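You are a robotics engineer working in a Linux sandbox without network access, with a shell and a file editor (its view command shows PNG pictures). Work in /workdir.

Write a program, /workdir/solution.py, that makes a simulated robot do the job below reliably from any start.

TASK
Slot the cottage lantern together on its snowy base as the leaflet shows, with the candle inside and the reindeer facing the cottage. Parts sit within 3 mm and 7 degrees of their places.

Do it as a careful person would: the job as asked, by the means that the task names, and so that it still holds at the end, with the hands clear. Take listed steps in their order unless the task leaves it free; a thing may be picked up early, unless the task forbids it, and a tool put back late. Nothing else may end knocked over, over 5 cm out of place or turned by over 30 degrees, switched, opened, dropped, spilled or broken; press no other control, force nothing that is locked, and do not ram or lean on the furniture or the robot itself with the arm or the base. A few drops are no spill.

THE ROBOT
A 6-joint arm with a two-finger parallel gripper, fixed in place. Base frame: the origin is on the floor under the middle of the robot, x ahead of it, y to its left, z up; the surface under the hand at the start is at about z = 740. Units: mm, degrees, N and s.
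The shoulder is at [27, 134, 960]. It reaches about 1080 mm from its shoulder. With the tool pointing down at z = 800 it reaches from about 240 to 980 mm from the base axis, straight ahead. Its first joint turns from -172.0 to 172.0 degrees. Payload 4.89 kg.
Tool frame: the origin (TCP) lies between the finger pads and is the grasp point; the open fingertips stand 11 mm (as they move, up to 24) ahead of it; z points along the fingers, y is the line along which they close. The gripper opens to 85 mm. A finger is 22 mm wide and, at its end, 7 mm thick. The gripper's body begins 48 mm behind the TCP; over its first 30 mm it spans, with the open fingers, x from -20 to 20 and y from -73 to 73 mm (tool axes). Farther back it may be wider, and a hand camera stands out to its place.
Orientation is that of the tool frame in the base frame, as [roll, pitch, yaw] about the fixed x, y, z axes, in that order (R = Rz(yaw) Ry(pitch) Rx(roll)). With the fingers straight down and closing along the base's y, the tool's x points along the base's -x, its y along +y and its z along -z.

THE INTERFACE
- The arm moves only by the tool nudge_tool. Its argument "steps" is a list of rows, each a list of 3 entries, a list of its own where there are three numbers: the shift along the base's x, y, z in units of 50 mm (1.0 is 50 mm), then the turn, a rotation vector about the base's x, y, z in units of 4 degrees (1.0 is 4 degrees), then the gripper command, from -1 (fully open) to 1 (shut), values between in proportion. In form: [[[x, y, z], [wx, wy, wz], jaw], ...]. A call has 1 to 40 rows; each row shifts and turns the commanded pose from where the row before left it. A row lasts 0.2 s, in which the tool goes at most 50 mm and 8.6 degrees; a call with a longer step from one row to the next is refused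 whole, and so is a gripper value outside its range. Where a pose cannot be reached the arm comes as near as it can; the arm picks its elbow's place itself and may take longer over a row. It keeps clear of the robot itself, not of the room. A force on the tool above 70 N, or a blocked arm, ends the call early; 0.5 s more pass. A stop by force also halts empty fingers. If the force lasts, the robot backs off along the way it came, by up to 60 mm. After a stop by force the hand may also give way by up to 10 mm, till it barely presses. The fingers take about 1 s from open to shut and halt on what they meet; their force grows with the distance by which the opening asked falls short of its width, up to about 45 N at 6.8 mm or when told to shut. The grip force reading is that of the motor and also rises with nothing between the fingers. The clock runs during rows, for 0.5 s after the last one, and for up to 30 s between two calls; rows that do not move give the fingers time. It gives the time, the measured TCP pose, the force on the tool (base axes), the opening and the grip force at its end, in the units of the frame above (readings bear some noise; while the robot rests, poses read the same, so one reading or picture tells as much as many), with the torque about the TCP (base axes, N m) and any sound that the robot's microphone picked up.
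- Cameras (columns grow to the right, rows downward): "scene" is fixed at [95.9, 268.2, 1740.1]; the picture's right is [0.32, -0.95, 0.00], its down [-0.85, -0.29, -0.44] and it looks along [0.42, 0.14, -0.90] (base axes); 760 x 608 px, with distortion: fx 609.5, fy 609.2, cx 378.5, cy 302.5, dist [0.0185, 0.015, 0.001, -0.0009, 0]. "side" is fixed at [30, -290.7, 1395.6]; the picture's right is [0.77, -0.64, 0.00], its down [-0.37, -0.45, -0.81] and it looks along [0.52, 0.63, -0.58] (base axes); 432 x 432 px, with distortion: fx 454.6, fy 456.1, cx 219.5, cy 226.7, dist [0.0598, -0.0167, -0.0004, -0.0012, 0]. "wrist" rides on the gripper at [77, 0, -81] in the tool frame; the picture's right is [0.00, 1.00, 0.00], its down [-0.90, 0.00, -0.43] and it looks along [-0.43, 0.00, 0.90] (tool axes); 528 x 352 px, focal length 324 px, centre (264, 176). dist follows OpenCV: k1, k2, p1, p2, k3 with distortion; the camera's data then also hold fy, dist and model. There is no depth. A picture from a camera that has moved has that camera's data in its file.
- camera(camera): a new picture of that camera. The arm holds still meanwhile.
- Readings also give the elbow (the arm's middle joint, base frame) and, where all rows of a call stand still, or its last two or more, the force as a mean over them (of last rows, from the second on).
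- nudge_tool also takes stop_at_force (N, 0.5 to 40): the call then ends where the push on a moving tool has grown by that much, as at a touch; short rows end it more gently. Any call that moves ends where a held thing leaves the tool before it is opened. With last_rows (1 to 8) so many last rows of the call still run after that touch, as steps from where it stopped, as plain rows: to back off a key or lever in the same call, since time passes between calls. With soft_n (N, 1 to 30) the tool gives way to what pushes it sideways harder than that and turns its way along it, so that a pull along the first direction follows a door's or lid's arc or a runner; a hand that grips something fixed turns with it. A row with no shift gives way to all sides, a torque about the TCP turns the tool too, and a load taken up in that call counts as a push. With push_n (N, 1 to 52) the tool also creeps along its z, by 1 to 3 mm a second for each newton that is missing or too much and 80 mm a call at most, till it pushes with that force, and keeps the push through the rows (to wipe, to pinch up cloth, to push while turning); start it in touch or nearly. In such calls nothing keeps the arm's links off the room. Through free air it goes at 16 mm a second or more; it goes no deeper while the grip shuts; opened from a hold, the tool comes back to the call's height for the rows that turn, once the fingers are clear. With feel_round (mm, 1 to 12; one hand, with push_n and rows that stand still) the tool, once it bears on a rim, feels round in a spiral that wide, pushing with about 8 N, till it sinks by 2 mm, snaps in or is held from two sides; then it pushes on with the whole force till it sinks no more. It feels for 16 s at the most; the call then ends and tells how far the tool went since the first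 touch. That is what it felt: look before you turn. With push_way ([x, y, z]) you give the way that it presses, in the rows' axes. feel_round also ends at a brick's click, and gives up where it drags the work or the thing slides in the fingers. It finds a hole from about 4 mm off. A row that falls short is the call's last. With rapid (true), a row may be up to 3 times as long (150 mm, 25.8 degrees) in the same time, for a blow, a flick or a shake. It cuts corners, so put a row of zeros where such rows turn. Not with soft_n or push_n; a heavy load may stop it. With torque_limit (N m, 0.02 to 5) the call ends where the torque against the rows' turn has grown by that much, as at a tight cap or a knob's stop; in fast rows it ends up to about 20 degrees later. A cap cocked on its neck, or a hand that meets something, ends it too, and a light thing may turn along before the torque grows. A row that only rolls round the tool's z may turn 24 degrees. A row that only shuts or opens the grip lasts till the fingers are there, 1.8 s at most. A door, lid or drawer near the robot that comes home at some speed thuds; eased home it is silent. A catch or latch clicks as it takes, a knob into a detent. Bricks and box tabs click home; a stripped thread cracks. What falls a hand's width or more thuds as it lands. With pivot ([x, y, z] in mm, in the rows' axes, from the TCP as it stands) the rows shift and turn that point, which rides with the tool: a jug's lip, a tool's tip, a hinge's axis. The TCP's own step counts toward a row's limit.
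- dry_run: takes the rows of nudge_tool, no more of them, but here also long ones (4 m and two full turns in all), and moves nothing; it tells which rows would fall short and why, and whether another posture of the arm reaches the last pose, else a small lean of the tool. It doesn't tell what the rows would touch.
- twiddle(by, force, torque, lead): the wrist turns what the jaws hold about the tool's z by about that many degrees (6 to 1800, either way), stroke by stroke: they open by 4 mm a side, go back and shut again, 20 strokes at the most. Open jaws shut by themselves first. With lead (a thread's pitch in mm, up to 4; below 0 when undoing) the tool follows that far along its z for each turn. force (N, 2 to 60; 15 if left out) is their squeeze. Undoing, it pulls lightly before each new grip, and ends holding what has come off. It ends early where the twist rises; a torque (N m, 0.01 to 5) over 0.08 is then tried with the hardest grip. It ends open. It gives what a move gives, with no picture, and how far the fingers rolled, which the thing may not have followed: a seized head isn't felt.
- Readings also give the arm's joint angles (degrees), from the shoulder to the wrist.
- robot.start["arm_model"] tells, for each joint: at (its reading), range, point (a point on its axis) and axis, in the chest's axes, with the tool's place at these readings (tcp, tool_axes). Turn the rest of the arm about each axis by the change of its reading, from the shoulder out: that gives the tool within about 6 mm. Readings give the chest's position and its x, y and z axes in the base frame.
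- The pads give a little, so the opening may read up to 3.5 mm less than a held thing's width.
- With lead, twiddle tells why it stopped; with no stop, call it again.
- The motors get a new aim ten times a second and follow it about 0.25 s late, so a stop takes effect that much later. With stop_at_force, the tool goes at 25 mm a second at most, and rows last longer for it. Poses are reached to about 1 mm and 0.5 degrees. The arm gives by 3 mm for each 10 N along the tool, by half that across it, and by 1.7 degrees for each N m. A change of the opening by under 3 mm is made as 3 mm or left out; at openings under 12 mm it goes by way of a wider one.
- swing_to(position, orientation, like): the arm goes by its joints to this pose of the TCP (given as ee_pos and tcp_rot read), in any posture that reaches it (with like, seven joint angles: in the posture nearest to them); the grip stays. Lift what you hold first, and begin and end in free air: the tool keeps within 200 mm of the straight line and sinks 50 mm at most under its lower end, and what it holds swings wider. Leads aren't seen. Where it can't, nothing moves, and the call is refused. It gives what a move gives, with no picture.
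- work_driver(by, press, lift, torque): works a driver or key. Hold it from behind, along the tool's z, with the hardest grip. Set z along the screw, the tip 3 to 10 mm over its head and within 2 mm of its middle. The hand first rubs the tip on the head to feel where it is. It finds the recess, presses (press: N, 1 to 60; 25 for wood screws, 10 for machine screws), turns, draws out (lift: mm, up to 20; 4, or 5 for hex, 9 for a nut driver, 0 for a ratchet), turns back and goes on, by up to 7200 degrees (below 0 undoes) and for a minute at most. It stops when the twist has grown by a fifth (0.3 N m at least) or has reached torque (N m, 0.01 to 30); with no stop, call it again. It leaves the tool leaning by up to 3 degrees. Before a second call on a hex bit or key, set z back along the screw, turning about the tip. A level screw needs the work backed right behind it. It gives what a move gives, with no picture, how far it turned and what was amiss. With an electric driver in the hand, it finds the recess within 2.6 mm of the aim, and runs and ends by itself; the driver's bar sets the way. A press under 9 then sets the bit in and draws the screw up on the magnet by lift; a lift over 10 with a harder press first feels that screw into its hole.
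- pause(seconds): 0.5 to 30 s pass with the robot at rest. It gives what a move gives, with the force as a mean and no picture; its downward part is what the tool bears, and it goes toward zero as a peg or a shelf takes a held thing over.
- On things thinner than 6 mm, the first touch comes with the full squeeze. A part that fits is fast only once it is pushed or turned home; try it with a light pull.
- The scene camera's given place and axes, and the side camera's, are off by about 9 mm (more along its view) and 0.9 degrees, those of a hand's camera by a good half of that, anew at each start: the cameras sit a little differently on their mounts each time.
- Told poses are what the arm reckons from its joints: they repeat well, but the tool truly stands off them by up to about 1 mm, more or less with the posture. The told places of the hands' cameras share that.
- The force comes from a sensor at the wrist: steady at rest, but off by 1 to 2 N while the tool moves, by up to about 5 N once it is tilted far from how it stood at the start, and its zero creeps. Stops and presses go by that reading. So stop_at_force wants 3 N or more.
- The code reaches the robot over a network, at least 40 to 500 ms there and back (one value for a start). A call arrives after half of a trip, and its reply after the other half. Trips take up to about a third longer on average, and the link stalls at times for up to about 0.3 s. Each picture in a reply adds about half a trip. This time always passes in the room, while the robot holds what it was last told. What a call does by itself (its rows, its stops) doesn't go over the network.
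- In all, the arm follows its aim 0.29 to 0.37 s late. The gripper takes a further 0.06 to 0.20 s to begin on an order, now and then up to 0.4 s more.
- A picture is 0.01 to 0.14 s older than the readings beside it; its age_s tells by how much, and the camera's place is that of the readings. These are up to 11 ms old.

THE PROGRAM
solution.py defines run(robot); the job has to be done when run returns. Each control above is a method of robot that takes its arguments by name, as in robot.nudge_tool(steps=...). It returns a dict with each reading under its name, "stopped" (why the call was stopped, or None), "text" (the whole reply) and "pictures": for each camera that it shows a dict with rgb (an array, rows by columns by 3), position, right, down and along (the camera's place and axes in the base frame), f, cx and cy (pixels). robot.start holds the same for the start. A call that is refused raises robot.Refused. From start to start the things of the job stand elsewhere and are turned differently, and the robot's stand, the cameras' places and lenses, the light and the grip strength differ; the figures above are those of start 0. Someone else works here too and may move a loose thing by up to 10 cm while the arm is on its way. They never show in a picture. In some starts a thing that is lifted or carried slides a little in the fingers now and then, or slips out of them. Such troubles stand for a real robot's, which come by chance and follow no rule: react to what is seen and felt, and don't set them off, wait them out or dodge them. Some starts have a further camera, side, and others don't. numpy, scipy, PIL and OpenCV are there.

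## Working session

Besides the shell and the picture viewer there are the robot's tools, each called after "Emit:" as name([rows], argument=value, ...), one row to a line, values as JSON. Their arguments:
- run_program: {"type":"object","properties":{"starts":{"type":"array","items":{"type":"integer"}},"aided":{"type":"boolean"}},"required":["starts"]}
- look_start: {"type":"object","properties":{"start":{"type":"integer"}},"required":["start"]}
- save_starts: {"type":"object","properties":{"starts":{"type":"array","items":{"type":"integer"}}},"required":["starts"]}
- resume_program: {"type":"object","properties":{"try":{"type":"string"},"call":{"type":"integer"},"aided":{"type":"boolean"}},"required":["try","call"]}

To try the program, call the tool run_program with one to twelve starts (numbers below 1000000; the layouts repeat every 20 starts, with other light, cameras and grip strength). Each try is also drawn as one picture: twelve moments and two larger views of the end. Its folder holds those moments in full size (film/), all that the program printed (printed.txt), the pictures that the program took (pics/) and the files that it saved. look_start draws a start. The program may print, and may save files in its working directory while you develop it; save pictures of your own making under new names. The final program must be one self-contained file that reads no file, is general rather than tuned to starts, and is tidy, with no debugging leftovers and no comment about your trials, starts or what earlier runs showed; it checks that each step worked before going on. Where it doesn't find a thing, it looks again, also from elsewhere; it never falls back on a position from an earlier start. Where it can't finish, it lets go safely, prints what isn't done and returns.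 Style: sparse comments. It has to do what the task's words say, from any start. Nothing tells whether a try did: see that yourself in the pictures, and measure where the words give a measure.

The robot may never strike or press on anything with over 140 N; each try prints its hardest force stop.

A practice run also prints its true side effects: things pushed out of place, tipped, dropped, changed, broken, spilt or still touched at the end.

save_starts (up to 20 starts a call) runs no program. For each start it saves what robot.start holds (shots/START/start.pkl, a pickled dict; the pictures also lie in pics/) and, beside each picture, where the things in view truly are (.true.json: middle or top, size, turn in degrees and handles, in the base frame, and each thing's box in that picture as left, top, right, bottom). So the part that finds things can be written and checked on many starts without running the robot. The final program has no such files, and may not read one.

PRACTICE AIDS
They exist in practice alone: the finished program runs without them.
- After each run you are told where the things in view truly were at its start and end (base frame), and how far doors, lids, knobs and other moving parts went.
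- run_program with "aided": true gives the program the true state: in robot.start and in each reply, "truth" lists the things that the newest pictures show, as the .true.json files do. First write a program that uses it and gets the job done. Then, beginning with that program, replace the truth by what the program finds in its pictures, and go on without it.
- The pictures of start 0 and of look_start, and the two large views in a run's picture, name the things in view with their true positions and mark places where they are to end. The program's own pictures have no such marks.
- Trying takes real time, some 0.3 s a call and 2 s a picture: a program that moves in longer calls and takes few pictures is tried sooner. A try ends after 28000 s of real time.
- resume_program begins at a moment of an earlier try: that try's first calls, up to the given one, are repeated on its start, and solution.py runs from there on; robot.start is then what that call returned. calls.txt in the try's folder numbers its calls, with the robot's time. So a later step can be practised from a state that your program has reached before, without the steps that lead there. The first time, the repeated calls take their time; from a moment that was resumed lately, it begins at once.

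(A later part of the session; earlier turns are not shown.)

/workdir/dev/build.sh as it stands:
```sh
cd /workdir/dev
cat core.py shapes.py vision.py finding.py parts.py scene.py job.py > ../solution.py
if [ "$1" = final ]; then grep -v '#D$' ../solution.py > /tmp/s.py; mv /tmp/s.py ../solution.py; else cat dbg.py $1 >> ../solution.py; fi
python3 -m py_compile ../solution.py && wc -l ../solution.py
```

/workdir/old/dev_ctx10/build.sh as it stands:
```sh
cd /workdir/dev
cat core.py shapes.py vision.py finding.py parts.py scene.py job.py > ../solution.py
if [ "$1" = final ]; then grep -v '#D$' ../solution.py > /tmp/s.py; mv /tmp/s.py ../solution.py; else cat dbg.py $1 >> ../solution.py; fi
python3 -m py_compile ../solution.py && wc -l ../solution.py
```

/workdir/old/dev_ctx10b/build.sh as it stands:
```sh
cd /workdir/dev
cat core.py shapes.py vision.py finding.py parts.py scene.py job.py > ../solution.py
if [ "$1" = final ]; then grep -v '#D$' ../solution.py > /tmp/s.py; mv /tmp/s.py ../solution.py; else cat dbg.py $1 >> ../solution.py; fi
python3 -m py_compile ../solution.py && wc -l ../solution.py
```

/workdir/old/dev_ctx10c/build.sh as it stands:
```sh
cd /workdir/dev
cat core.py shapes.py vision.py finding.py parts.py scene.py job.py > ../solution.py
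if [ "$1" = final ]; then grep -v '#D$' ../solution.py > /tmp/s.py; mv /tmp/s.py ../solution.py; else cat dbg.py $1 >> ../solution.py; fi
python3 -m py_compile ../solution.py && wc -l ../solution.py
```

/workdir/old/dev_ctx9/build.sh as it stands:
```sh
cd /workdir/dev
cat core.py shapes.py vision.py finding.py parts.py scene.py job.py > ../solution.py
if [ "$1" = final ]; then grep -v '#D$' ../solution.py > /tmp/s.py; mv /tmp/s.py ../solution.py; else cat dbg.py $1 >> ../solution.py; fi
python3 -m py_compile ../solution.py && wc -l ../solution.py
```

View /workdir/runs/058_start244/film.png

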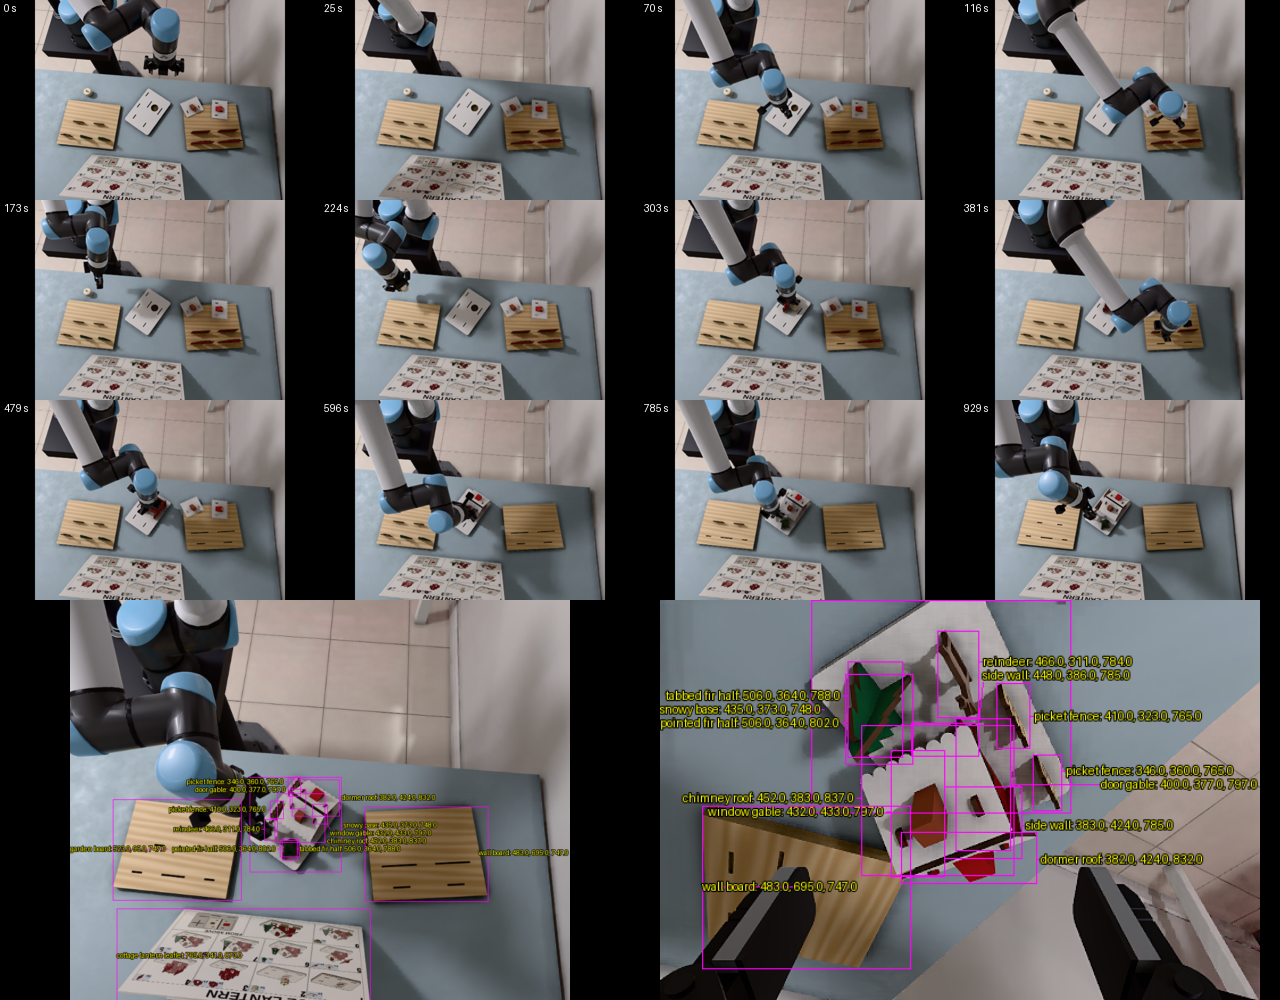

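```bash
cd /workdir; cat dev/lg.sh; ls runs/058_start131 | head; for s in 131 244 259; do echo == $s; grep -h "  rack" runs/058_start$s/*.txt runs/058_start$s/*.log 2>/dev/null | head -12; done
```

```text
# lg.sh RUN 'part regex'
awk -v p="$2" '/^[a-z]+( [a-z]+)*$/{on=($0 ~ p)} on' runs/$1*/log.txt | grep -v '  rack\|base guess\|  close\|  base \| board [0-9]\|  alone\|  load' | sed -E 's/(#[0-9]+) [0-9]+s/\1/g; s/array//g; s/  +/ /g' | cut -c1-${3:-170}
calls.txt
film
film.png
log.pkl
log.txt
pics
printed.txt
solution.py
== 131
  rack wall board [521.7  11.2  92.2] [0.34, 0.32, 0.31, 0.34]
  rack wall board [521.7  11.2 -87.8] [0.24, 0.26, 0.34, 0.28]
  rack wall board [493.9 623.4  99.9] [0.24, 0.23, 0.35, 0.18]
  rack wall board [493.9 623.4 -80.1] [0.79, 0.8, 0.75, 0.74]
  rack garden board [521.7  11.2  92.2] [0.27, 0.42, 0.33, 0.53, 0.66]
  rack garden board [521.7  11.2 -87.8] [0.56, 0.47, 0.48, 0.65, 0.54]
#13 84s   rack garden board [520.8  11.8 -88.1] [0.8, 0.6, 0.73, 0.85, 0.79]
== 244
  rack wall board [523.   94.3  88.7] [0.34, 0.36, 0.33, 0.4]
  rack wall board [523.   94.3 -91.3] [0.29, 0.31, 0.28, 0.28]
  rack wall board [483.5 694.   97.8] [0.29, 0.27, 0.27, 0.34]
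  rack wall board [483.5 694.  -82.2] [0.78, 0.81, 0.76, 0.78]
  rack garden board [523.   94.3  88.7] [0.42, 0.28, 0.36, 0.78, 0.79]
  rack garden board [523.   94.3 -91.3] [0.73, 0.68, 0.67, 0.82, 0.79]
== 259
  rack wall board [573.2  -8.8  84.9] [0.34, 0.31, 0.24, 0.33]
  rack wall board [573.2  -8.8 -95.1] [0.26, 0.27, 0.27, 0.3]
  rack wall board [540.8 566.1  93.2] [0.24, 0.27, 0.25, 0.25]
  rack wall board [540.8 566.1 -86.8] [0.86, 0.82, 0.84, 0.78]
  rack garden board [573.2  -8.8  84.9] [0.34, 0.29, 0.45, 0.86, 0.81]
  rack garden board [573.2  -8.8 -95.1] [0.76, 0.67, 0.75, 0.82, 0.85]
```

```bash
cd /workdir; grep -v "  rack\|base guess" runs/058_start131/log.txt | sed -E 's/(#[0-9]+) [0-9]+s/\1/g; s/array//g; s/  +/ /g' | cut -c1-150 | head -230
```

```text
#7 close 1.0 400
#8 #9 #10 #11 #12 cal [100. 100. 100. 100. 100.]
cal [100. 100. 100. 100. 100.]
mount [ 1.9 1.2 6.2 0.2 -0.1 0.7] base [516.3 318.8 757.1 0. 0. -22.5]
#14 #15 #16 spot [456. 552. 749.1] candle 0.00/0 dormer roof 0.00/0 chimney roof 0.88/785
 found chimney roof [453.8 548.7 759.3 -0.1 0.2 -80.1] 0 
#17 #18 #19 spot [411. 654. 749.1] candle 0.00/0 dormer roof 0.80/924
 found dormer roof [389.8 651.4 759.4 -0.1 0.3 102.3] 0 
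#20 #21 #22 spot [342. 21. 749.1] candle 0.65/341
#23 #24 #25 spot [492. 348. 749.1] candle 0.00/0
#26 #27 #28 spot [555. 600. 749.1] candle 0.00/0
#29 #30 #31 spot [603. 141. 749.1] candle 0.00/0
#32 #33 #34 spot [603. 39. 749.1] candle 0.00/0

candle
#42 close 1.0 400
#43 #44 #45 spot [342. 18. 749.1] candle 0.78/287
 found candle [341.8 16.2 740.5 -0.4 -0.3 -15.6] 1 
#46 sight 0.87 120 [ 0.1 -0.3 -0.2 -0.4 0.1 -0. ]
#47 alone 0.96
 near [ 0.5 1.1 0.9 0.4 -0. 0. ] tilt 15 grip 36 False [ 4.9 0. 41.7]
 grip 36.0 force [ 0.2 -0.4 1.7] err [ 0. 0.2 -0.5 0.1 0.4 0.2]
 out [ 0. 0. -0. 0. 0. -0.] [ 0. 0.1 16. ] [ 0.2 -0.4 1.7]
#48 load 0.83 116 [-0.9 0.2 0.6 -0.2 0.5 -0. ]
 base 0.99 273 [ 0.3 0. 0.2 -0. 0. 0. ]
#49 load 0.84 113 [-0.2 0. 0.1 -0.1 0.2 -0. ]
 base 0.98 189 [ 0.6 0.1 0.2 -0. 0. 0. ]
 seat (0, 0) [ 0.3 -0.1 20.7 0. 0.3 0.1] -> [ 0.8 0.3 -0.7 0. 0.3 0.1] F [ 0.4 -0.6 1.6] True
#50 base 0.99 362 [-1.1 -0.2 -0.9 -0. 0. 0. ]
 sight 0.9 90 [-0.9 -0.8 -0.3 0.1 -0. -0. ]

door gable
#51 sight 0.84 562 [-0.8 -1.2 -0.2 -0.4 0.1 -0. ]
#52 alone 0.9
 near [-0.5 0.7 -0.7 -0. 0.1 0.1] tilt 0 grip 4 False [ 0. 0. 60.4]
 grip 3.6 force [-1.1 -0.7 0.9] err [-0.5 0.2 0.8 -0.1 0. 0.3]
 out [ 0. -0.4 0. -0.4 -0. 0. ] [ 0. 0. 16.] [-1.1 -0.7 0.9]
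#53 base 0.98 295 [ 0.6 0.2 0.4 0. 0. -0. ]
#54 base 0.91 261 [ 0.3 0.1 0. -0. -0. -0. ]
 seat (0, 0) [-0.1 0.4 21.2 -0. 0. -0.2] -> [-0.2 -0.4 -0.6 0.2 0. -0.1] F [0.6 0.3 1. ] True
#55 base 0.98 296 [-0.6 -0.3 -0.3 -0. 0. 0. ]
 sight 0.84 550 [-0.2 -0.5 -0.1 -0.2 0.2 -0.4]

window gable
#56 sight 0.89 562 [-0.5 -1.5 0.1 -0.5 0.1 0.1]
#57 alone 0.9
 near [-0.3 0.5 -0.4 0.1 0.1 0.1] tilt 1 grip 4 False [ 0. 0. 60.4]
 grip 4.0 force [-1.2 -0.2 0.9] err [ 0.1 0.8 0. 0.2 -0.1 0.1]
 out [-0. -0.5 0. -0.4 -0. -0. ] [ 0. 0. 16.] [-1.2 -0.2 0.9]
#58 base 0.89 292 [ 0. -0.1 0.6 -0. -0. -0. ]
#59 base 0.85 205 [ 0.1 0.2 0.1 -0. 0. 0. ]
 seat (0, 0) [-0.7 -0.4 47.6 -0.1 -0.1 0.2] -> [-0.6 -0.1 33. -0.1 -0.1 0.2] F [0.3 0.2 0.6] True
 seat (0, 4) [-0.5 3.8 50.1 -0.1 -0.1 0.2] -> [-0.3 4. 44.1 -0.1 -0.1 0.2] F [-0.1 0.3 1.3] True
 seat (0, 0) [-0.6 0.1 60.6 -0.1 -0.1 0.2] -> [-0.7 0.2 32.8 -0.1 -0.1 0.2] F [0.6 0.2 0.9] True
#60 base 0.93 234 [-0.5 -0.3 -0.7 -0. 0. -0. ]
 sight 0.77 567 [-0.7 -0.7 -0.4 -0.5 0.2 -0.2]

left wall
#61 sight 0.87 372 [-0.2 -0.4 -0.2 0. 0. -0.2]
#62 alone 0.87
 near [-0.8 1. -1.3 -0.3 0.2 0.2] tilt 0 grip 4 False [ 0. 0. 54.4]
 grip 4.0 force [0.2 0.2 0.7] err [ 0.1 -0.2 -0.3 0.1 0.1 0.2]
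 out [-0. -0.2 0. -0.2 -0. -0. ] [ 0. 0. 16.] [0.2 0.2 0.7]
#63 base 0.95 243 [ 0.8 0.2 0.2 0. -0. -0. ]
#64 base 0.92 191 [-0.1 -0.1 -0.1 0. 0. -0. ]
 seat (0, 0) [ 0.2 0.2 68.4 -0.1 0.1 -0.1] -> [ 0.1 -0.5 -1.1 -0.1 0.1 -0.2] F [0.3 0.2 1.1] True
#65 base 0.98 250 [-0.4 -0.3 -0.3 -0. -0. 0.1]
 sight 0.84 344 [ 0.3 -0.4 -0.3 -0.3 0.1 -0.4]

right wall
#66 sight 0.88 367 [-0.2 -0.7 0.1 0.1 0.2 0.3]
#67 alone 0.94
 near [-0.2 0.2 -1. -1. -0.2 -0.3] tilt 0 grip 4 False [ 0. 0. 54.4]
 grip 4.0 force [1.4 0.2 1.2] err [-0.1 0. -0.4 -0. -0.1 0.1]
 out [ 0. -0.8 0. -0.8 0. 0. ] [ 0. 0. 16.] [1.4 0.2 1.2]
#68 base 0.96 218 [ 0.3 0.9 0.4 0. 0. -0.1]
#69 base 0.93 194 [ 0.2 0. 0.2 0. -0. 0. ]
 seat (0, 0) [-0.5 -0.1 68. 0. -0. 0.4] -> [-0.1 0.1 -1.1 0. -0. 0.3] F [0.4 0. 1.2] True
#70 base 0.97 247 [ 0.2 0.2 0.4 -0. 0. -0. ]
 sight 0.77 353 [ 0.9 0.1 0.4 -0.3 -0.1 -0.5]

dormer roof
#71 sight 0.87 352 [-1. 0.7 1. 0.4 -0.2 0. ]
#72 alone 0.93
 near [ 0.7 -1. -0.9 -0.4 -0.4 -0.1] tilt 30 grip 24 False [-5.1 0. 28.5]
 grip 24.0 force [0.5 0.2 1. ] err [ 0.3 -0.4 0.2 0.2 0.1 -0.2]
 out [ 0. 0. 0. -0. -0. -0.] [ 0. 0. 16.] [0.5 0.2 1. ]
#73 load 0.89 232 [ 0.1 0.2 -0.4 -0.5 0.2 0.3]
 base 0.89 131 [ 0. -1. -0.2 0. -0. 0.1]
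 tabs [[-15.56, 32.0, 3.29], [-15.95, -31.93, 3.03]]
#74 load 0.88 232 [ 0. -0. -0. -0. 0. 0.]
 miss 0.58 500 [-0.54, -0.08, 0.04] 0
 seat 0 [ 0.2 -0.1 -0.4 -0.1 -0.2 -0.2] F [-5.5 2.1 8.6] False
#75 base 0.99 257 [-0.3 -0. -0. -0. 0. -0. ]
 sight 0.83 316 [ 1.5 -0.9 -1.7 -0.5 -0.3 -0. ]

chimney roof
#76 sight 0.96 277 [-0. 0.3 -0. 0.3 0.7 0.1]
#77 alone 0.93
 near [-0. -0. 0.7 -0.3 -1.2 -0.2] tilt 19 grip 18 False [-19.2 0. 33.6]
 grip 18.0 force [0.5 0.3 0.5] err [ 0.1 -0.1 0.5 -0. 0.1 0.1]
 out [-0. 0. 0. -0. -0. -0.] [ 0.1 0. 16. ] [0.5 0.3 0.5]
#78 load 0.9 242 [-0.1 0.3 0.3 0.3 0.1 0.7]
 base 0.87 134 [ 0.3 0.4 0.2 -0. 0. -0. ]
 tabs [[-16.05, -31.42, 2.97], [-15.95, 32.9, 3.04]]
#79 load 0.88 235 [-0. 0.1 0. 0.1 0.1 -0. ]
 miss 0.74 419 [-0.59, 0.14, -0.09] 0
 seat 0 [ 0.3 0.3 0.7 -0.2 -0. -0.1] F [ 3.1 -2.1 10.2] False
#80 base 0.99 232 [-0.2 0.4 -0.2 0. 0. 0. ]
 sight 0.79 315 [-0.4 0.9 -0.3 0.1 -0. 0.1]

tabbed fir half
#81 sight 0.73 293 [ 0. -0.9 -0.1 -0.1 0.1 -0.3]
#82 alone 0.95
 near [-0. 0.3 -0.5 -0.7 -0.1 -0.9] tilt 0 grip 4 False [ 0. 0. 42.4]
 grip 4.0 force [0.9 0. 0.4] err [-0.1 0.5 0.1 -0.1 -0. 0.4]
 out [-0. -0.7 0. -0.8 -0. -0. ] [ 0. 0. 16.] [0.9 0. 0.4]
#83 base 0.99 157 [-0.1 -0. 0.2 -0. -0. 0. ]
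#84 base 1.0 87 [ 0.3 0.3 -0. -0. -0. 0.1]
 seat (0, 0) [-0.1 0.5 20.4 0.4 -0.1 0.2] -> [ 0.5 0.7 10.8 0.4 -0.1 0.2] F [0.6 0.4 1.1] True
 seat (0, 4) [ 0.5 4.5 28.3 0.4 -0.1 0.2] -> [ 0.5 4.4 10.7 0.4 -0.1 0.2] F [0.9 0. 1. ] True
 seat (0, 0) [-0. 0.7 27.6 0.4 -0.1 0.2] -> [ 0.3 0.9 10.9 0.4 -0.1 0.2] F [ 0.6 -0.1 1.5] True
 seat (0, 0.8) [-0.2 0.8 28.1 0.4 -0.1 0.2] -> [ 1.3 1.8 10.8 0.4 -0.1 0.2] F [0.4 0.2 1. ] True
 seat (0, -0.8) [ 0.4 0.1 28.3 0.4 -0.1 0.2] -> [-0.1 -0.2 0. 0.4 -0.1 0.2] F [0.2 0.2 1.2] True
#85 base 0.95 139 [-0.2 -0. -0.3 0. -0. -0.1]
 sight 0.94 277 [-0.2 -0.4 0. 0.4 0.1 -0.1]

pointed fir half
#86 sight 0.9 219 [-0.6 -0.9 -0.1 -0.3 0.1 0.6]
#87 alone 0.97
 near [ 0.5 1.2 -1.1 -0.1 0. -0.7] tilt 0 grip 4 False [18. 0. 66.4]
 grip 4.0 force [0. 0. 0.8] err [-0.1 0. 0.2 -0.2 -0.1 -0.2]
 out [-0. -0.4 0. -0.4 0. -0. ] [ 0. 0. 16.] [0. 0. 0.8]
#88 base 0.99 78 [ 0. 0.2 0.1 0. -0. -0.1]
#89 base 1.0 72 [-0. -0. 0. 0. -0. 0.]
 seat (0, 0) [ 0.4 0.7 85.7 0.1 -0. -0. ] -> [-0.1 0.2 -1.1 0.1 0.1 -0. ] F [ 0.4 -0.3 1.7] True
#90 base 0.99 93 [-0.7 -0.1 -0.1 0. 0. 0.1]
 sight 0.92 213 [ 0.3 1.2 -0.2 0. -0. -0.4]

reindeer
#91 sight 0.76 298 [-0.1 0.6 0. -0. -0.2 0.5]
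#92 alone 0.81
 near [-0.1 0.6 -0.6 -0.1 -0.1 -0.1] tilt 0 grip 4 False [-6. 0. 34.4]
 grip 4.0 force [-0.3 0.4 0.6] err [-0.3 -0.1 0.6 -0. -0.1 -0.1]
 out [ 0. -0.1 0. -0.1 0. 0. ] [ 0. 0. 16.] [-0.3 0.4 0.6]
#93 base 0.99 139 [ 1.1 -0.1 -0. -0. 0. -0.1]
#94 base 0.93 92 [ 0.5 0.3 -0.1 -0. 0. 0. ]
 seat (0, 0) [ 0.2 -0.4 20.4 -0.1 -0.2 0.1] -> [ 0.2 -0.2 10.6 -0.1 -0.3 0. ] F [0.1 0.8 1.1] True
 seat (0, 4) [ 0.6 3.8 27.4 -0.1 -0.2 0.1] -> [ 0.7 4. 10.5 -0.1 -0.2 0. ] F [-0.1 0.3 0.6] True
 seat (0, 0) [ 0.4 0. 27.4 -0.1 -0.2 0. ] -> [ 0.3 0.1 10.3 -0.1 -0.3 0. ] F [0.3 0.6 0.5] True
 seat (0, 0.8) [ 0.7 0.4 27.5 -0.1 -0.2 0. ] -> [ 1. 0.5 10.4 -0.1 -0.3 0. ] F [-0.1 0.2 1. ] True
 seat (0, -0.8) [ 0. -1.3 27.6 -0.1 -0.3 0. ] -> [ 1. -0.6 10.4 -0.1 -0.3 0. ] F [0.1 0.5 1.2] True
 seat (1.5, 0) [ 1.5 -0.4 27.9 -0.1 -0.2 0. ] -> [ 2.6 0. 10.3 -0.1 -0.3 0. ] F [-0.2 0.2 1.1] True
 seat (-1.5, 0) [-1.6 0.3 27.5 -0.1 -0.2 0.1] -> [-0.9 -0.5 -0.5 -0.1 -0.2 0. ] F [0.3 0.5 0.6] True
#95 base 0.92 169 [-0.6 -0.3 -0.1 0. 0. 0. ]
 sight 0.83 294 [-0.5 -0.3 -0.1 0.1 -0.3 -0.3]

left fence
#96 sight 0.85 287 [-0. -1.2 -0.2 -0.4 -0.1 0.3]
#97 alone 0.87
 near [ 0.4 1.3 -1.2 -1.1 0. -0.2] tilt 15 grip 47 False [ 0. 2.5 30.3]
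 grip 46.8 force [0.4 0. 0.6] err [ 0.3 0.4 -0.3 -0. 0. 0.1]
 out [ 0.9 0. 0.2 0. -1.5 -0. ] [ 0. -0. 16.] [0.4 0. 0.6]
#98 load 0.82 311 [ 0.8 0.3 -0.8 0. -1.4 0.1]
 base 0.92 203 [-0.4 -0.7 -0.4 -0. 0. 0.1]
#99 load 0.77 312 [ 0.1 0. -0.2 0.1 0.1 0. ]
 base 0.84 43 [ 1. 0.3 -0. 0. -0. 0. ]
 seat (0, 0) [-0.1 0.2 20.3 -0.1 0.1 -0.1] -> [ 0.3 0.4 -0.1 -0.1 0.1 -0.1] F [-0.5 0.8 1.2] True
#100 base 0.88 188 [-0.7 -0.3 0. 0. 0. -0.1]
 sight 0.89 260 [ 1.2 0.5 0. 0.1 -0.1 -0.1]

right fence
#101 sight 0.84 278 [-0. 0.4 0.2 -0.2 -0. -0.3]
#102 alone 0.86
 near [ 0.1 0.2 -0.4 -1.1 -0.1 0.2] tilt 15 grip 47 False [ 0. 2.5 27.3]
 grip 46.8 force [ 0.3 -0.3 0.6] err [ 0.2 -0.4 -0.6 -0.1 0.3 0. ]
 out [ 0.8 0. 0.2 0. -1.3 -0. ] [ 0. -0. 16.] [ 0.3 -0.3 0.6]
#103 load 0.82 311 [ 0.2 0.4 0.7 0. -1.2 0.4]
 base 0.95 176 [-0.1 0.3 0.2 0. -0. 0.1]
#104 load 0.77 311 [ 0.1 0. -0.1 0.1 -0.1 0.2]
 base 0.84 88 [ 0.5 0.3 0.3 -0. 0. 0. ]
 seat (0, 0) [-0.2 0.2 20.8 -0. -0.1 -0.1] -> [-0.2 0.4 -0.2 -0. -0.1 -0.1] F [-0.3 0.6 1.2] True
#105 base 0.77 192 [-0.1 -0.2 -0.1 0. -0. -0.2]
 sight 0.81 283 [ 0.7 0.5 -0.2 0.8 -0.1 0.1]
#106 #107 #108 base 0.78 514 [-0.6 -0.2 0.1 0. 0. 0.2]
 final dormer roof 0.84 912 [ 0.5 -0.1 0.1]
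 final chimney roof 0.73 824 [ 0.4 1.3 -0.1]
 final tabbed fir half 0.74 450 [-0. 0.5 0.2]
 final pointed fir half 0.65 483 [ 1.3 -0.2 -0.2]
 final reindeer 0.69 727 [ 0.5 0.3 -0.2]
 final left fence 0.74 646 [-0.3 0.3 -0.1]
 final right fence 0.88 442 [ 0. 0.8 -0.8]
```

```bash
cd /workdir; cat dev/job.py
```

```text
# ---------------------------------------------------------------- looking

SIDES = [((-65, 48), (0, 55), (65, 48)), ((-100, 60), (-25, 45), (40, 70)), ((-40, 70), (25, 45), (100, 60))]


def looking(at, distance, azimuth, elevation):
    h, el = heading(azimuth), np.radians(elevation)
    z, x = np.cos(el) * h - np.sin(el) * EZ, np.cross(EZ, h)
    return pose(at - distance * z, np.array([x, np.cross(z, x), z]).T)


class Scout:
    """Takes the hand round the table and keeps the scene up to date. held: the load's pose in the tool frame."""

    def __init__(self, robot):
        self.robot, self.arm = robot, Arm(robot)
        self.scene = Scene(self.arm.kin)
        self.mount = np.eye(4)
        self.lens = inv(self.arm.T) @ place_of(robot.start["pictures"]["wrist"])
        self.pictures, self.surveys, self.calibrated = 1, 0, False
        self.load = self.held = None

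    def look(self):
        reply = self.robot.camera(camera="wrist")
        picture = reply["pictures"]["wrist"]
        self.pictures += 1
        self.lens = self.lens @ twist(offset_of(inv(self.arm.T @ self.lens) @ place_of(picture)) / self.pictures)
        view = View(picture, self.lens, self.arm.width, self.mount)
        record(self, reply, view)  #D
        return view

    def raised(self, tool, extra=0):
        """The pose lifted till the hand and its load pass over all the parts, and drawn into reach."""
        P = hand_shape(40).points
        if self.load:
            P = np.vstack([P, apply(self.held, self.load.shape.points)])
        tool = shifted(tool, EZ * max(0, self.scene.tallest(self.load) + 22 + extra - apply(tool, P)[:, 2].min()))
        while np.hypot(*tool[:2, 3]) > 600 and not self.arm.kin.reaches(tool):
            tool = shifted(tool, -15 * heading(bearing(tool[:3, 3])))
        return tool

    def go(self, goal):
        """Up, across and down."""
        bodies = [hand_shape(round(max(self.arm.width, 42.5 * (1 - self.arm.jaw))))]
        bodies += [self.load.shape.moved(self.held)] if self.load else []
        for extra in (0, 25, 70, 160):
            legs = [self.raised(T, extra) for T in (self.arm.aim, goal)]
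            if all(self.scene.room(b, T, self.load) > 12 for T in self.arm.path(legs[0], legs[1:], 40, 20) for b in bodies):
                break
        if self.arm.meets_itself(*legs, goal) or not self.arm.reach(*legs, goal):
            say("short", offset_of(goal)[:3], offset_of(inv(goal) @ self.arm.T), self.arm.q, self.arm.stopped)  #D
            self.scene.missed.append(goal)
            raise Trouble("the arm didn't get through")

    def watch(self, at, distance, wishes):
        """A picture from the first of these (azimuth, elevation) that is free, or None."""
        for azimuth, elevation in wishes:
            tool = looking(at, distance, azimuth, elevation) @ inv(self.lens)
            if self.scene.ease(tool) > 4 and self.scene.room(hand_shape(85), tool) > 20:
                self.arm.open(85)
                with contextlib.suppress(Trouble):
                    self.go(tool)
                    return self.look()

    def watch_round(self, at, distance, sides):
        """Pictures from these sides (turn from the arm's own, elevation), or from near them."""
        changes = [*itertools.product((1, 0.5), (0, -12, -22)), *itertools.product((1, 1.4, 1.9), (0, 15, 30))]
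        views = [self.watch(at, distance, [(bearing(at) + k * turn, el + d) for k, d in changes]) for turn, el in sides]
        return [view for view in views if view]

    def watch_spot(self, spot, distance):
        """Pictures from three sides, each moved round as far as it takes to see past what stands before the spot."""
        def merit(side, wish):
            cam = looking(spot, distance, *wish)
            fresh = all(cam[:3, 2] @ view.cam[:3, 2] < 0.9 for view in views)
            return fresh + min(unhidden(cam[:3, 3], P, others).mean(), 0.8) - np.abs(wrap(wish - side)) @ [0.002, 0.005]

        P, others, views = spot + [(x, y, 22) for x in (-15, 0, 15) for y in (-15, 0, 15)], self.scene.around(spot), []
        for side in np.add(SIDES[(self.surveys - 1) % 3], (bearing(spot), 0)):
            wishes = side + list(itertools.product(range(-180, 180, 15), (0, -10, 15)))
            views += filter(None, [self.watch(spot, distance, sorted(wishes, key=lambda wish: -merit(side, wish)))])
        return views

    def watch_part(self, part, earlier):
        """A picture from where most of the part shows, away from the earlier ones."""
        def merit(wish):
            cam = looking(part.centre, 230, *wish)
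            fresh = all(cam[:3, 2] @ view.cam[:3, 2] < 0.9 for view in earlier)
            return self.scene.shows(part, cam[:3, 3]) * (fresh + 0.1) * (1 - abs(wrap(wish[0] - out)) / 500)

        out = bearing(part.centre)
        wishes = itertools.product(out + np.arange(-180, 180, 20), (45, 65))
        return self.watch(part.centre, 230, sorted(wishes, key=merit, reverse=True))

    def survey(self):
        """Pictures of the whole table, each time from other places."""
        turn = (0, 10, -10)[self.surveys % 3]
        self.surveys += 1
        views = [self.watch(radius * heading(a + turn) + self.scene.table * EZ, 470, [(a + turn, el - d) for d in (0, 8, 16)])
                 for radius, el, azimuths in ((470, 80, (-12, 20, 52)), (760, 66, (52, 30, 8, -14))) for a in azimuths]
        return [view for view in views if view]

    def find_base(self, views):
        scene, base = self.scene, self.scene.base

        def built(T):
            return [(p.shape, T @ inv(base.T) @ p.T) for p in scene.parts if p.placed]

        poses = [T @ S for T in self.scene.top.scan(BASE, 16, views, range(0, 180, 3), 12) for S in (np.eye(4), HALF_TURN)]
        sigma = (20, 20, 0.2 if self.calibrated else 20, 0.1, 0.1, 5)
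        rough = [max((fit(BASE, T, [view], sigma, built(T), (10, 8, 5, 3, 2)) for view in views), key=lambda m: m.worth)
                 for T in poses + ([] if base.T is None else [base.T])]
        for guess in sorted(rough, key=lambda m: -m.worth)[:4]:
            say("base guess", offset_of(guess.T), round(guess.worth, 1))  #D
            close = self.watch_round(guess.T[:3, 3], 280, [(0, 65)])
            for S in (np.eye(4), HALF_TURN) if close else ():
                match = locate(BASE, guess.T @ S, close, (14, 14, 8, 0, 0, 4), sigma, built(guess.T @ S))
                say("  close", round(match.share, 2), match.count)  #D
                if match.share > 0.78 and match.count > 80:
                    return scene.shift(base, match.T)
        raise Trouble("the base wasn't found")

    def calibrate(self):
        base = self.scene.base
        views = self.watch_round(base.T[:3, 3], 230, ((0, 52), (-90, 64), (-45, 90), (45, 90), (90, 64)))
        for offsets in ((-18, 0, 18), (0,)):
            guesses = [base.T @ pose((x, y, 0)) for x in offsets for y in offsets]
            matches = [max((locate(BASE, T, [view], (10, 10, 10, 0, 0, 3), [20] * 6) for T in guesses), key=lambda m: m.share)
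                       for view in views]
            say("cal", np.round([100 * m.share for m in matches]))  #D
            pairs = [(match, view) for match, view in zip(matches, views) if match.share > 0.85]
            if len(pairs) < 3:
                raise Trouble("the base didn't show well from all sides")
            base.T = calibrate(*zip(*pairs), self.mount)
        self.scene.table = self.scene.top.z = base.T[2, 3] - 16
        self.calibrated = True
        say("mount", offset_of(self.mount), "base", offset_of(base.T))  #D

    def find_board(self, board, views):
        """The plates in its racks tell which board it is and which way round it lies; in doubt, from close by."""
        racked = [p for p in self.scene.parts if p.rack and p.rack[0] is board and not p.placed]

        def share(T, pictures):
            plates = [fit(p.shape, T @ pose(p.rack[1]), pictures, (1, 1, 0.2, 0.3, 0.3, 0.5), [(BOARD, T)]) for p in racked]
            say("  rack", board.name, offset_of(T)[[0, 1, 5]], [round(float(m.share), 2) for m in plates])  #D
            return np.median([match.share for match in plates])

        for guess in self.scene.top.scan(BOARD, 15, views, range(0, 180, 2), 16) if racked else ():
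            T = fit(BOARD, guess, views, (20, 20, 0.2, 0.1, 0.1, 5), (), (8, 5, 3, 2)).T
            score, T = max(((share(S, views), S) for S in (T, T @ HALF_TURN)), key=lambda o: o[0])
            if 0.42 < score <= 0.6:
                close = self.watch_round(apply(T, (0, 40, 20)), 270, [(0, 50)])
                T = fit(BOARD, T, close, (3, 3, 0.2, 0.1, 0.1, 1)).T
                score = share(T, close)
            if score > 0.6:
                board.T = T
                for part in racked:
                    part.T = T @ pose(part.rack[1])
                return
        if board.T is None:
            raise Trouble("the %s wasn't found" % board.name)

    def take_stock(self):
        """Surveys the table and finds whatever isn't known or has moved."""
        scene, views = self.scene, self.survey()

        def gone(thing):
            return thing.T is None or fit(thing.shape, thing.T, views, [1] * 6, scene.around(thing.centre, thing)).share < 0.5

        self.scene.top = Table(views, scene.table)
        if gone(scene.leaflet):
            poses = self.scene.top.scan(LEAFLET, 0, views, range(-180, 0, 2), 8)
            matches = [fit(LEAFLET, T, views, (20, 20, 5, 0.1, 0.1, 5), (), (8, 5, 4)) for T in poses]
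            scene.leaflet.T = max(matches, key=lambda m: m.worth).T
        self.find_base(views)
        if not self.calibrated:
            self.calibrate()
        for board in filter(gone, scene.boards):
            self.find_board(board, views)
        for part in scene.parts:
            if not part.rack and not part.placed and gone(part):
                part.T = None
        for spot in self.scene.top.spots(views, [scene.boards, [scene.base]], scene.known()):
            missing = [p for p in scene.parts if p.T is None]
            if missing and all(p.T is None or np.linalg.norm(p.centre - spot) > 30 for p in scene.parts):
                self.identify(missing, spot, self.watch_spot(spot, 270))

    def identify(self, parts, spot, views):
        """Notes which of the parts, if any, rests at the spot."""
        scene = self.scene
        matches = [find_at(p.shape, spot, views, scene.around(spot), functools.partial(scene.gap, p), scene.base.T @ p.place)
                   for p in parts]
        match, part = max(zip(matches, parts), key=lambda o: o[0].worth)
        say("  spot", spot, *["%s %.2f/%d" % (p.name, m.share, m.count) for m, p in zip(matches, parts)])  #D
        if match.share > 0.68 and match.worth > 4.2:
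            part.T = match.T
            say("  found", part.name, offset_of(part.T), round(tilt_of(part.T)), err(part))  #D

    def search(self, part):
        """Looks for a part round the place where it was last, also up on the cottage, then all over the table."""
        scene = self.scene
        if part.T is not None:
            site, part.T = np.r_[part.centre[:2], scene.table + 8], None
            views = self.watch_spot(site, 300)
            spots = self.scene.top.spots(views, [scene.boards, [scene.base]], scene.known()) if views else []
            for spot in [p for p in spots if np.linalg.norm(p - site) < 130][:3] + [site + h * EZ for h in (0, 45, 85)]:
                if part.T is None:
                    self.identify([part], spot, views)
        if part.T is None:
            self.take_stock()
        if part.T is None:
            raise Trouble("it wasn't found")

    def track(self, host, views, span):
        """Renews the pose of the base or of a board; False if it plainly isn't there."""
        others = self.scene.around(host.centre, host)
        match = follow(host.shape, host.T, views, (span, span, 0, 0, 0, span / 2), (5, 5, 0.3, 0.05, 0.05, 3), others)
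        say("  " + host.name, round(match.share, 2), match.count, offset_of(inv(host.T) @ match.T))  #D
        if match.share > 0.6 and match.count > 40:
            self.scene.shift(host, match.T)
        return match.share > 0.5 or match.count < 80

    def sight(self, part):
        """Close pictures in which the part's pose is refined, two of a fallen one; None if it isn't there."""
        scene, views, seen = self.scene, [], False
        spans = (8, 8, 4, 10, 10, 0) if part.is_roof else (8, 8, 8, 0, 0, 0) if part.shape is CANDLE else (8, 8, 4, 0, 0, 4)
        for _ in range(2):
            view = self.watch_part(part, views)
            if not view:
                break
            views.append(view)
            if np.linalg.norm(part.centre - scene.base.centre) < 130:
                self.track(scene.base, views, 3)
            match = locate(part.shape, part.T, views, spans, part.slack(), scene.around(part.centre, part))
            say("  sight", round(match.share, 2), match.count, offset_of(inv(part.T) @ match.T))  #D
            if match.share > 0.6 and match.count > 30:
                part.T, seen = match.T, True
                if part.T[2, 2] > 0.995 or scene.at_home(part, part.T):
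                    break
        return views if seen else None


# ---------------------------------------------------------------- building

ASIDES = [(0, 0.8), (0, -0.8), (1.5, 0), (-1.5, 0), (0, 1.6), (0, -1.6), (1.5, 0.8), (-1.5, -0.8), (3, 0), (-3, 0)]
PATIENCE = 8


class Builder(Scout):
    grip = origin = None

    def aim_at(self, T):
        return T @ inv(self.held)

    def pick(self, part, start, grip, views):
        arm, scene = self.arm, self.scene
        part.T, tool = start, start @ grip.G
        way, others = grip.way(tool), scene.around(part.centre, part)
        clear = (apply(start, part.shape.points) @ way).max() + 8 - (apply(tool, hand_shape(grip.width).points) @ way).min()
        clear = max(clear, 55 * grip.pinch)
        arm.open(grip.opening)
        self.go(shifted(tool, clear * way))
        near = self.look()
        seen = locate(part.shape, start, views + [near], (2, 2, 0, 0, 0, 0), part.slack(), others).T
        say("  alone", round(fit(part.shape, seen, [near], part.slack(), others).share, 2))  #D
        if fit(part.shape, seen, [near], part.slack(), others).share < 0.4:
            raise Trouble("it isn't where it was")
        part.T = seen
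        say("  near", offset_of(inv(start) @ part.T), "tilt", round(tilt_of(tool)), "grip", grip.width, grip.pinch, offset_of(grip.G)[:3])  #D
        tool = part.T @ grip.G
        down = arm.move(shifted(tool, (clear - 5) * way), shifted(tool, 4 * grip.pinch * way), step=5, rest=1, stop_at_force=8)
        if down and grip.pinch:
            arm.move(shifted(tool, -2.2 * EZ), step=0.6, stop_at_force=4)
            say("  pinch", bool(arm.stopped), arm.force, (arm.T - tool)[:3, 3], (arm.aim - tool)[:3, 3])  #D
            down = (arm.T - tool)[2, 3] < 1.5
        shut = grip.width - 4.5 if grip.pinch else 0
        if not down:
            scene.missed.append(tool)
        if not down or abs(arm.grip(shut) - grip.width + 0.4) > 2.5:
            say("  missed", down, arm.width, offset_of(inv(tool) @ arm.T))  #D
            for other in part.spares if grip.pinch else ():
                other.cost += 5 * (other.width == grip.width) + 5 * (other is grip)
            arm.grip(grip.opening)
            arm.move(shifted(tool, clear * way), step=10)
            raise Trouble("the fingers didn't get hold of it")
        say("  grip", arm.width, "force", arm.force, "err", offset_of(inv(tool) @ arm.T))  #D
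        self.held = twist(offset_of(inv(arm.T) @ part.T @ grip.G) * [1, 0, 1, 0, 1, 0]) @ inv(grip.G)
        self.load, self.grip, self.origin, arm.least = part, grip, part.righted(), max(arm.width - 2.5, shut + 1)
        free = self.origin @ inv(part.T) @ arm.aim
        out = shifted(free, scene.way_out(part, self.origin, grip))
        say("  out", offset_of(inv(arm.aim) @ free), (out - free)[:3, 3], arm.force)  #D
        if not arm.move(free, out, shifted(out, 50 * EZ), step=8):
            raise Trouble("it is stuck")

    def release(self):
        arm, self.load = self.arm, None
        arm.least = None
        arm.move(shifted(arm.aim, EZ * max(0, (arm.T - arm.aim)[2, 3] - 0.5)))
        arm.grip(self.grip.opening)
        arm.move(shifted(arm.aim, 50 * self.grip.way(arm.aim)), step=10)

    def track_load(self, view):
        """Follows the load as it slides or turns between the pads. Held by its faces, a plate shows too little."""
        part = self.load
        part.T = view.tool @ self.held
        if self.grip.width > 10:
            shape, others = part.shape.moved(self.held), self.scene.around(part.centre, part)
            spans = (4, 0, 4, 0, 60, 0) if self.grip.pinch else (14, 0, 14, 0, 8, 0)
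            match = follow(shape, view.tool, [view], spans, (6, 0.4, 6, 0.5, 8, 0.5), others)
            say("  load", round(match.share, 2), match.count, offset_of(inv(view.tool) @ match.T))  #D
            if match.share > 0.55:
                part.T = match.T @ self.held
                self.held = inv(view.tool) @ part.T

    def check_on(self, host, span):
        """A picture that renews the poses of the load and of what it is to go into; None if that isn't there."""
        view = self.look()
        self.track_load(view)
        return view if self.track(host, [view], span) else None

    def put(self, part, host, place):
        """Brings the load to a place on the base or on a board, and lets go; False if it doesn't go in."""
        depth, snag = (part.depth, part.snag) if host is self.scene.base else (TAB, 8.5)
        roof = part.is_roof and host is self.scene.base
        T = host.T @ place @ pose((-15, 0, 70)) if roof else shifted(host.T @ place, (depth + 35) * EZ)
        self.go(self.raised(self.aim_at(T)))
        view = self.check_on(host, 6)
        if not view or not (self.seat_roof(part, place, view) if roof else self.seat(part, host, place, depth, snag)):
            return False
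        part.T = host.T @ place
        self.release()
        return True

    def seat(self, part, host, place, depth, snag):
        """Lowers the part by touch. The higher of the first two stops tells how far it has slid in the fingers."""
        arm = self.arm
        across = (host.T @ place)[:3, 2 if part.is_roof else 1]

        def tool(height, aside=(0, 0)):
            return self.aim_at(shifted(host.T @ place, np.array([*aside, height]) @ [np.cross(across, EZ), across, EZ]))

        def height():
            return (arm.T - tool(0))[2, 3]

        arm.reach(tool(depth + 35), step=20)
        if not arm.move(tool(depth + 10), step=0.8, stop_at_force=5):
            arm.move(shifted(arm.aim, (depth + 4) * EZ), step=5)
        self.check_on(host, 2)
        stops = []
        for aside in [(0, 0)] + [(0, 4), (0, 0)] * (depth < 20) + ASIDES:
            arm.reach(tool(height(), aside), step=10)
            e0 = offset_of(inv(host.T @ place) @ arm.T @ self.held)  #D
            arm.feel_down(height() + 4)
            say("  seat", aside, e0, "->", offset_of(inv(host.T @ place) @ arm.T @ self.held), "F", arm.force, bool(arm.stopped))  #D
            stops.append(height())
            if height() < snag + max(depth, *stops[:2]) - depth:
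                return True
            arm.move(shifted(arm.aim, (depth + 6) * EZ), step=6)
            if self.grip.pinch:
                self.check_on(host, 2)
        return False

    def seat_roof(self, part, place, view):
        """The slots leave half a millimetre along the ridge, so the roof is steered by the gables' tabs."""
        arm, scene = self.arm, self.scene
        marks = [p for p in scene.parts if p.placed and (p.is_roof or p.shape in (DOOR_GABLE, WINDOW_GABLE))]
        for bias in (0, 0.4, -0.4, 0, 0.8, -0.8):
            seat = scene.base.T @ place
            for mark in marks:
                spans = (1, 2, 0, 0, 0, 0) if mark.is_roof else (0, 0, 0, 2, 0, 0)
                sigma = (1, 2, 1, 0.5, 0.5, 1) if mark.is_roof else (0.4, 0.4, 0.2, 1.5, 0.2, 1)
                mark.T = locate(mark.shape, scene.base.T @ mark.place, [view], spans, sigma, scene.around(mark.centre, mark)).T
            tabs = [max(apply(inv(seat) @ gable.T, GABLE_TABS), key=lambda p: p[0]) for gable in marks[:2]]
            say("  tabs", np.round(tabs, 2).tolist())  #D
            seat = seat @ pose((np.mean(tabs, axis=0) + 16 * EX) * [1, 1, 0])
            hover = np.array([-4.1, bias, 11])
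            arm.reach(self.aim_at(seat @ pose((-3, 0, 25))), self.aim_at(seat @ pose(hover)), step=15)
            miss = self.line_up(part, marks, seat, hover)
            entered = shifted(arm.aim, -7.45 * EZ - seat[:3, :3] @ (miss * [1, 0, 1]))
            arm.move(entered, shifted(entered, -9 * seat[:3, 2]), step=0.8, stop_at_force=12)
            say("  seat", bias, offset_of(inv(seat) @ arm.T @ self.held), "F", arm.force, bool(arm.stopped))  #D
            if (inv(seat) @ arm.T @ self.held)[2, 3] < part.snag:
                return True
            arm.move(shifted(arm.aim, 8 * EZ), step=2)
            arm.reach(self.aim_at(seat @ pose((-5, 0, 50))), step=15)
            view = self.check_on(scene.base, 2) or view
        return False

    def line_up(self, roof, marks, seat, hover):
        """Brings the roof's slots over the tabs; the last tenths come from rolling the hand, which is finer."""
        arm, slots, roll = self.arm, np.array([-16, 0, -4]), 0
        house = Shape(*(s.moved(inv(seat) @ mark.T) for mark in marks for s in mark.shape.solids))
        others = [(p.shape, p.T) for p in self.scene.parts if p.placed and p not in marks]
        for _ in range(7):
            view = self.look()
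            self.track_load(view)
            seen = fit(house, seat, [view], (0.3, 1, 0.3, 0.05, 0.05, 0.05), others + [(roof.shape, roof.T)])
            miss = apply(inv(seen.T) @ roof.T, slots) - slots - hover
            say("  miss", round(seen.share, 2), seen.count, np.round(miss, 2).tolist(), roll)  #D
            near = abs(miss[0]) < 1.5 and abs(miss[2]) < 2
            if near and abs(miss[1]) < 0.22:
                return miss
            lever = inv(self.held)[2, 3] + 4
            turn, shift = -np.degrees(miss[1] / lever), np.zeros(3)
            if not near or abs(roll + turn) > 1.3:
                turn, shift = -roll, -seat[:3, :3] @ (miss - [0, np.radians(roll) * lever, 0])
            roll += turn
            arm.move(pose(arm.aim[:3, 3] + shift, rot(seat[:3, 0] * turn) @ arm.aim[:3, :3]), rest=1)
        return np.zeros(3)

    def set_down(self, *wished):
        """Leaves the load in a rack or on a free spot, as upright as the grip allows, or else where it came from."""
        arm, scene, part = self.arm, self.scene, self.load
        arm.move(self.raised(arm.aim))
        self.track_load(self.look())
        for poses, slotted in itertools.chain(wished, scene.rests(part)):
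            rest = scene.easiest(poses, Grip(inv(self.held), self.grip.width, pinch=self.grip.pinch), part)[0]
            say("  rest", len(poses), slotted, rest is not None and (offset_of(rest), round(tilt_of(rest @ inv(self.held)))))  #D
            if rest is not None and not slotted:
                break
            board = rest is not None and min(scene.boards, key=lambda b: np.linalg.norm((b.T - rest)[:3, 3]))
            if board and self.put(part, board, inv(board.T) @ rest):
                return
        rest = self.origin if rest is None else rest
        self.go(self.aim_at(shifted(rest, 35 * EZ)))
        self.track_load(self.look())
        arm.reach(self.aim_at(shifted(rest, 30 * EZ)))
        if arm.move(self.aim_at(shifted(rest, 5 * EZ)), step=2, stop_at_force=4):
            arm.move(self.aim_at(shifted(rest, -6 * EZ)), step=0.7, stop_at_force=4)
        say("  down", offset_of(inv(rest) @ arm.T @ self.held), arm.force, bool(arm.stopped))  #D
        part.T = shifted(rest, -EZ)
        self.release()

    def advance(self, part, views):
        """Puts the part in its place or, if no grip allows that, where it can be gripped better."""
        scene, base = self.scene, self.scene.base
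        plan = scene.last_move(part)
        if plan:
            start, grip, place = plan
            place = inv(base.T) @ place
            self.pick(part, start, grip, views)
            if not self.put(part, base, place):
                raise Trouble("it didn't go in")
            return
        detour = scene.detour(part, list(scene.rests(part)))
        if not detour:
            return self.nudge(part)
        (start, grip, rest), slotted = detour
        self.pick(part, start, grip, views)
        self.set_down(([rest], slotted))
        if not part.is_near(part.T, rest):
            grip.cost += 10

    def nudge(self, part, length=45):
        """Pushes a part out of a corner."""
        arm = self.arm
        tool, way = self.scene.stroke(part, length)
        part.pushes.append((part.centre, way))
        arm.open(0)
        self.go(shifted(tool, 60 * EZ))
        if arm.move(tool, step=4, stop_at_force=5) or (arm.T - tool)[2, 3] < 2:
            arm.move(shifted(arm.aim, (length + 6) * way), step=3, stop_at_force=6)
        say("  nudge", way, round(tilt_of(tool)), (arm.T - tool)[:3, 3], bool(arm.stopped))  #D
        part.T = shifted(part.T, way * (way @ (arm.T - tool)[:3, 3] - 6))
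        arm.move(shifted(arm.aim, -4 * way), shifted(arm.aim, 60 * EZ - 4 * way), step=10)

    def recover(self, part):
        """After a step that failed: frees the hand and renews what may have changed."""
        arm = self.arm
        if self.load and arm.least:
            self.set_down()
            self.take_stock()
        elif self.load:
            part.T, self.load = arm.T @ self.held, None
            arm.move(self.raised(arm.aim))
            self.search(part)

    def install(self, part):
        """Gets the part into its place, unless an earlier one turns out to need that first."""
        trouble, troubles = None, 0
        for attempt in range(3 * PATIENCE):
            try:
                if self.load:
                    self.recover(part)
                elif trouble and troubles % 3 == 0:
                    self.take_stock()
                trouble = None
                views = part.T is not None and self.sight(part)
                if not views:
                    self.search(part)
                elif self.scene.at_home(part, part.T):
                    part.T, part.placed = self.scene.base.T @ part.place, True
                    return
                elif attempt and self.disturbed():
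                    return
                else:
                    self.advance(part, views)
            except Trouble as error:
                trouble, troubles = error, troubles + 1
                print("%s: %s" % (part.name, trouble))
                say("TROUBLE", part.name, trouble)  #D
                if troubles == PATIENCE:
                    break
        raise Trouble("the %s isn't in its place" % part.name)

    def disturbed(self):
        """Notes the parts that plainly aren't in their places any more; two roofs vouch for what is under them."""
        scene = self.scene
        roofed = all(p.placed for p in scene.parts if p.is_roof)
        outer = [p for p in scene.parts[5 if roofed else 1:] if p.placed]
        views = outer and self.watch_round(scene.base.T[:3, 3] + 35 * EZ, 260, ((-80, 50), (0, 45), (80, 50)))
        for part in outer if views and self.track(scene.base, views, 3) else ():
            match = fit(part.shape, part.T, views, part.slack(), scene.around(part.centre, part))
            say("  final", part.name, round(match.share, 2), match.count, offset_of(inv(scene.base.T @ part.place) @ match.T)[:3])  #D
            astray = np.linalg.norm((match.T - part.T)[:3, 3]) > 3.5
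            if match.count > 100 and (astray or match.share < (0.65 if part.is_roof else 0.4)):
                print("%s: it has left its place" % part.name)
                part.placed = False
        return not all(p.placed for p in outer)

    def build(self):
        self.arm.move(shifted(self.arm.aim, EZ * max(0, 1070 - self.arm.aim[2, 3])))
        for tries_left in (2, 1, 0):
            try:
                self.take_stock()
                break
            except Trouble:
                if not tries_left:
                    raise
        parts = self.scene.parts
        for _ in range(2 * len(parts)):
            say("\n" + next(p for p in parts if not p.placed).name)  #D
            self.install(next(p for p in parts if not p.placed))
            if all(p.placed for p in parts) and not self.disturbed():
                return
        raise Trouble("the parts don't stay in their places")

    def retire(self):
        """Puts down what is still held and takes the hand clear."""
        try:
            if self.load and self.arm.least:
                self.set_down()
        except Trouble:
            self.arm.least = None
            self.arm.grip(85)
        self.load = None
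        self.arm.move(self.raised(self.arm.aim, 60))


def run(robot):
    builder = Builder(robot)
    try:
        builder.build()
    except (Trouble, robot.Refused) as trouble:
        print("Stopped: %s. Not in place: %s." % (trouble, ", ".join(p.name for p in builder.scene.parts if not p.placed)))
    finally:  #D
        finish(builder)  #D
    builder.retire()
```

```bash
cd /workdir; bash dev/build.sh final; grep -n "say(\|#D\|pickle\|truth\|record(\|open(\"" solution.py; awk 'length>130' solution.py | wc -l; python3 -m pyflakes solution.py 2>&1 | head; cp solution.py old/solution_final4.py; cp -r dev old/dev_ctx11; grep -c "#" solution.py; grep -n "#" solution.py | head -60; head -40 solution.py
```

```text
1754 ../solution.py
0
python3.13: No module named pyflakes
13
15:# ---------------------------------------------------------------- geometry
84:# ---------------------------------------------------------------- the arm
234:# ---------------------------------------------------------------- shapes
378:# Plates: x along the plate, z up from the shoulder that stands on the base.
416:# Roofs: origin in the middle of the top face, x toward the scalloped eave.
422:# The candle's origin is under its foot; those of the base and the boards are in the middle of their tops.
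476:# ---------------------------------------------------------------- seeing
659:# ---------------------------------------------------------------- finding
827:# ---------------------------------------------------------------- the kit
1000:# ---------------------------------------------------------------- the table top
1066:                ease = min(ease, 2)  # there may be walls beyond the table
1228:# ---------------------------------------------------------------- looking
1459:# ---------------------------------------------------------------- building
import contextlib
import copy
import functools
import itertools

import numpy as np
import cv2
from scipy import ndimage, optimize
from scipy.spatial.transform import Rotation

EX, EY, EZ = np.eye(3)
DOWN = np.diag([-1.0, 1.0, -1.0])


# ---------------------------------------------------------------- geometry

def unit(v):
    v = np.asarray(v, float)
    return v / np.linalg.norm(v, axis=-1, keepdims=True)


def rot(w):
    """Rotation matrix of a rotation vector in degrees."""
    return cv2.Rodrigues(np.radians(np.asarray(w, float)))[0]


def rotvec(R):
    return np.degrees(Rotation.from_matrix(R[:3, :3]).as_rotvec())


def pose(p=(0, 0, 0), R=np.eye(3)):
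    T = np.eye(4)
    T[:3, :3], T[:3, 3] = R, p
    return T


def inv(T):
    return pose(-T[:3, :3].T @ T[:3, 3], T[:3, :3].T)
```

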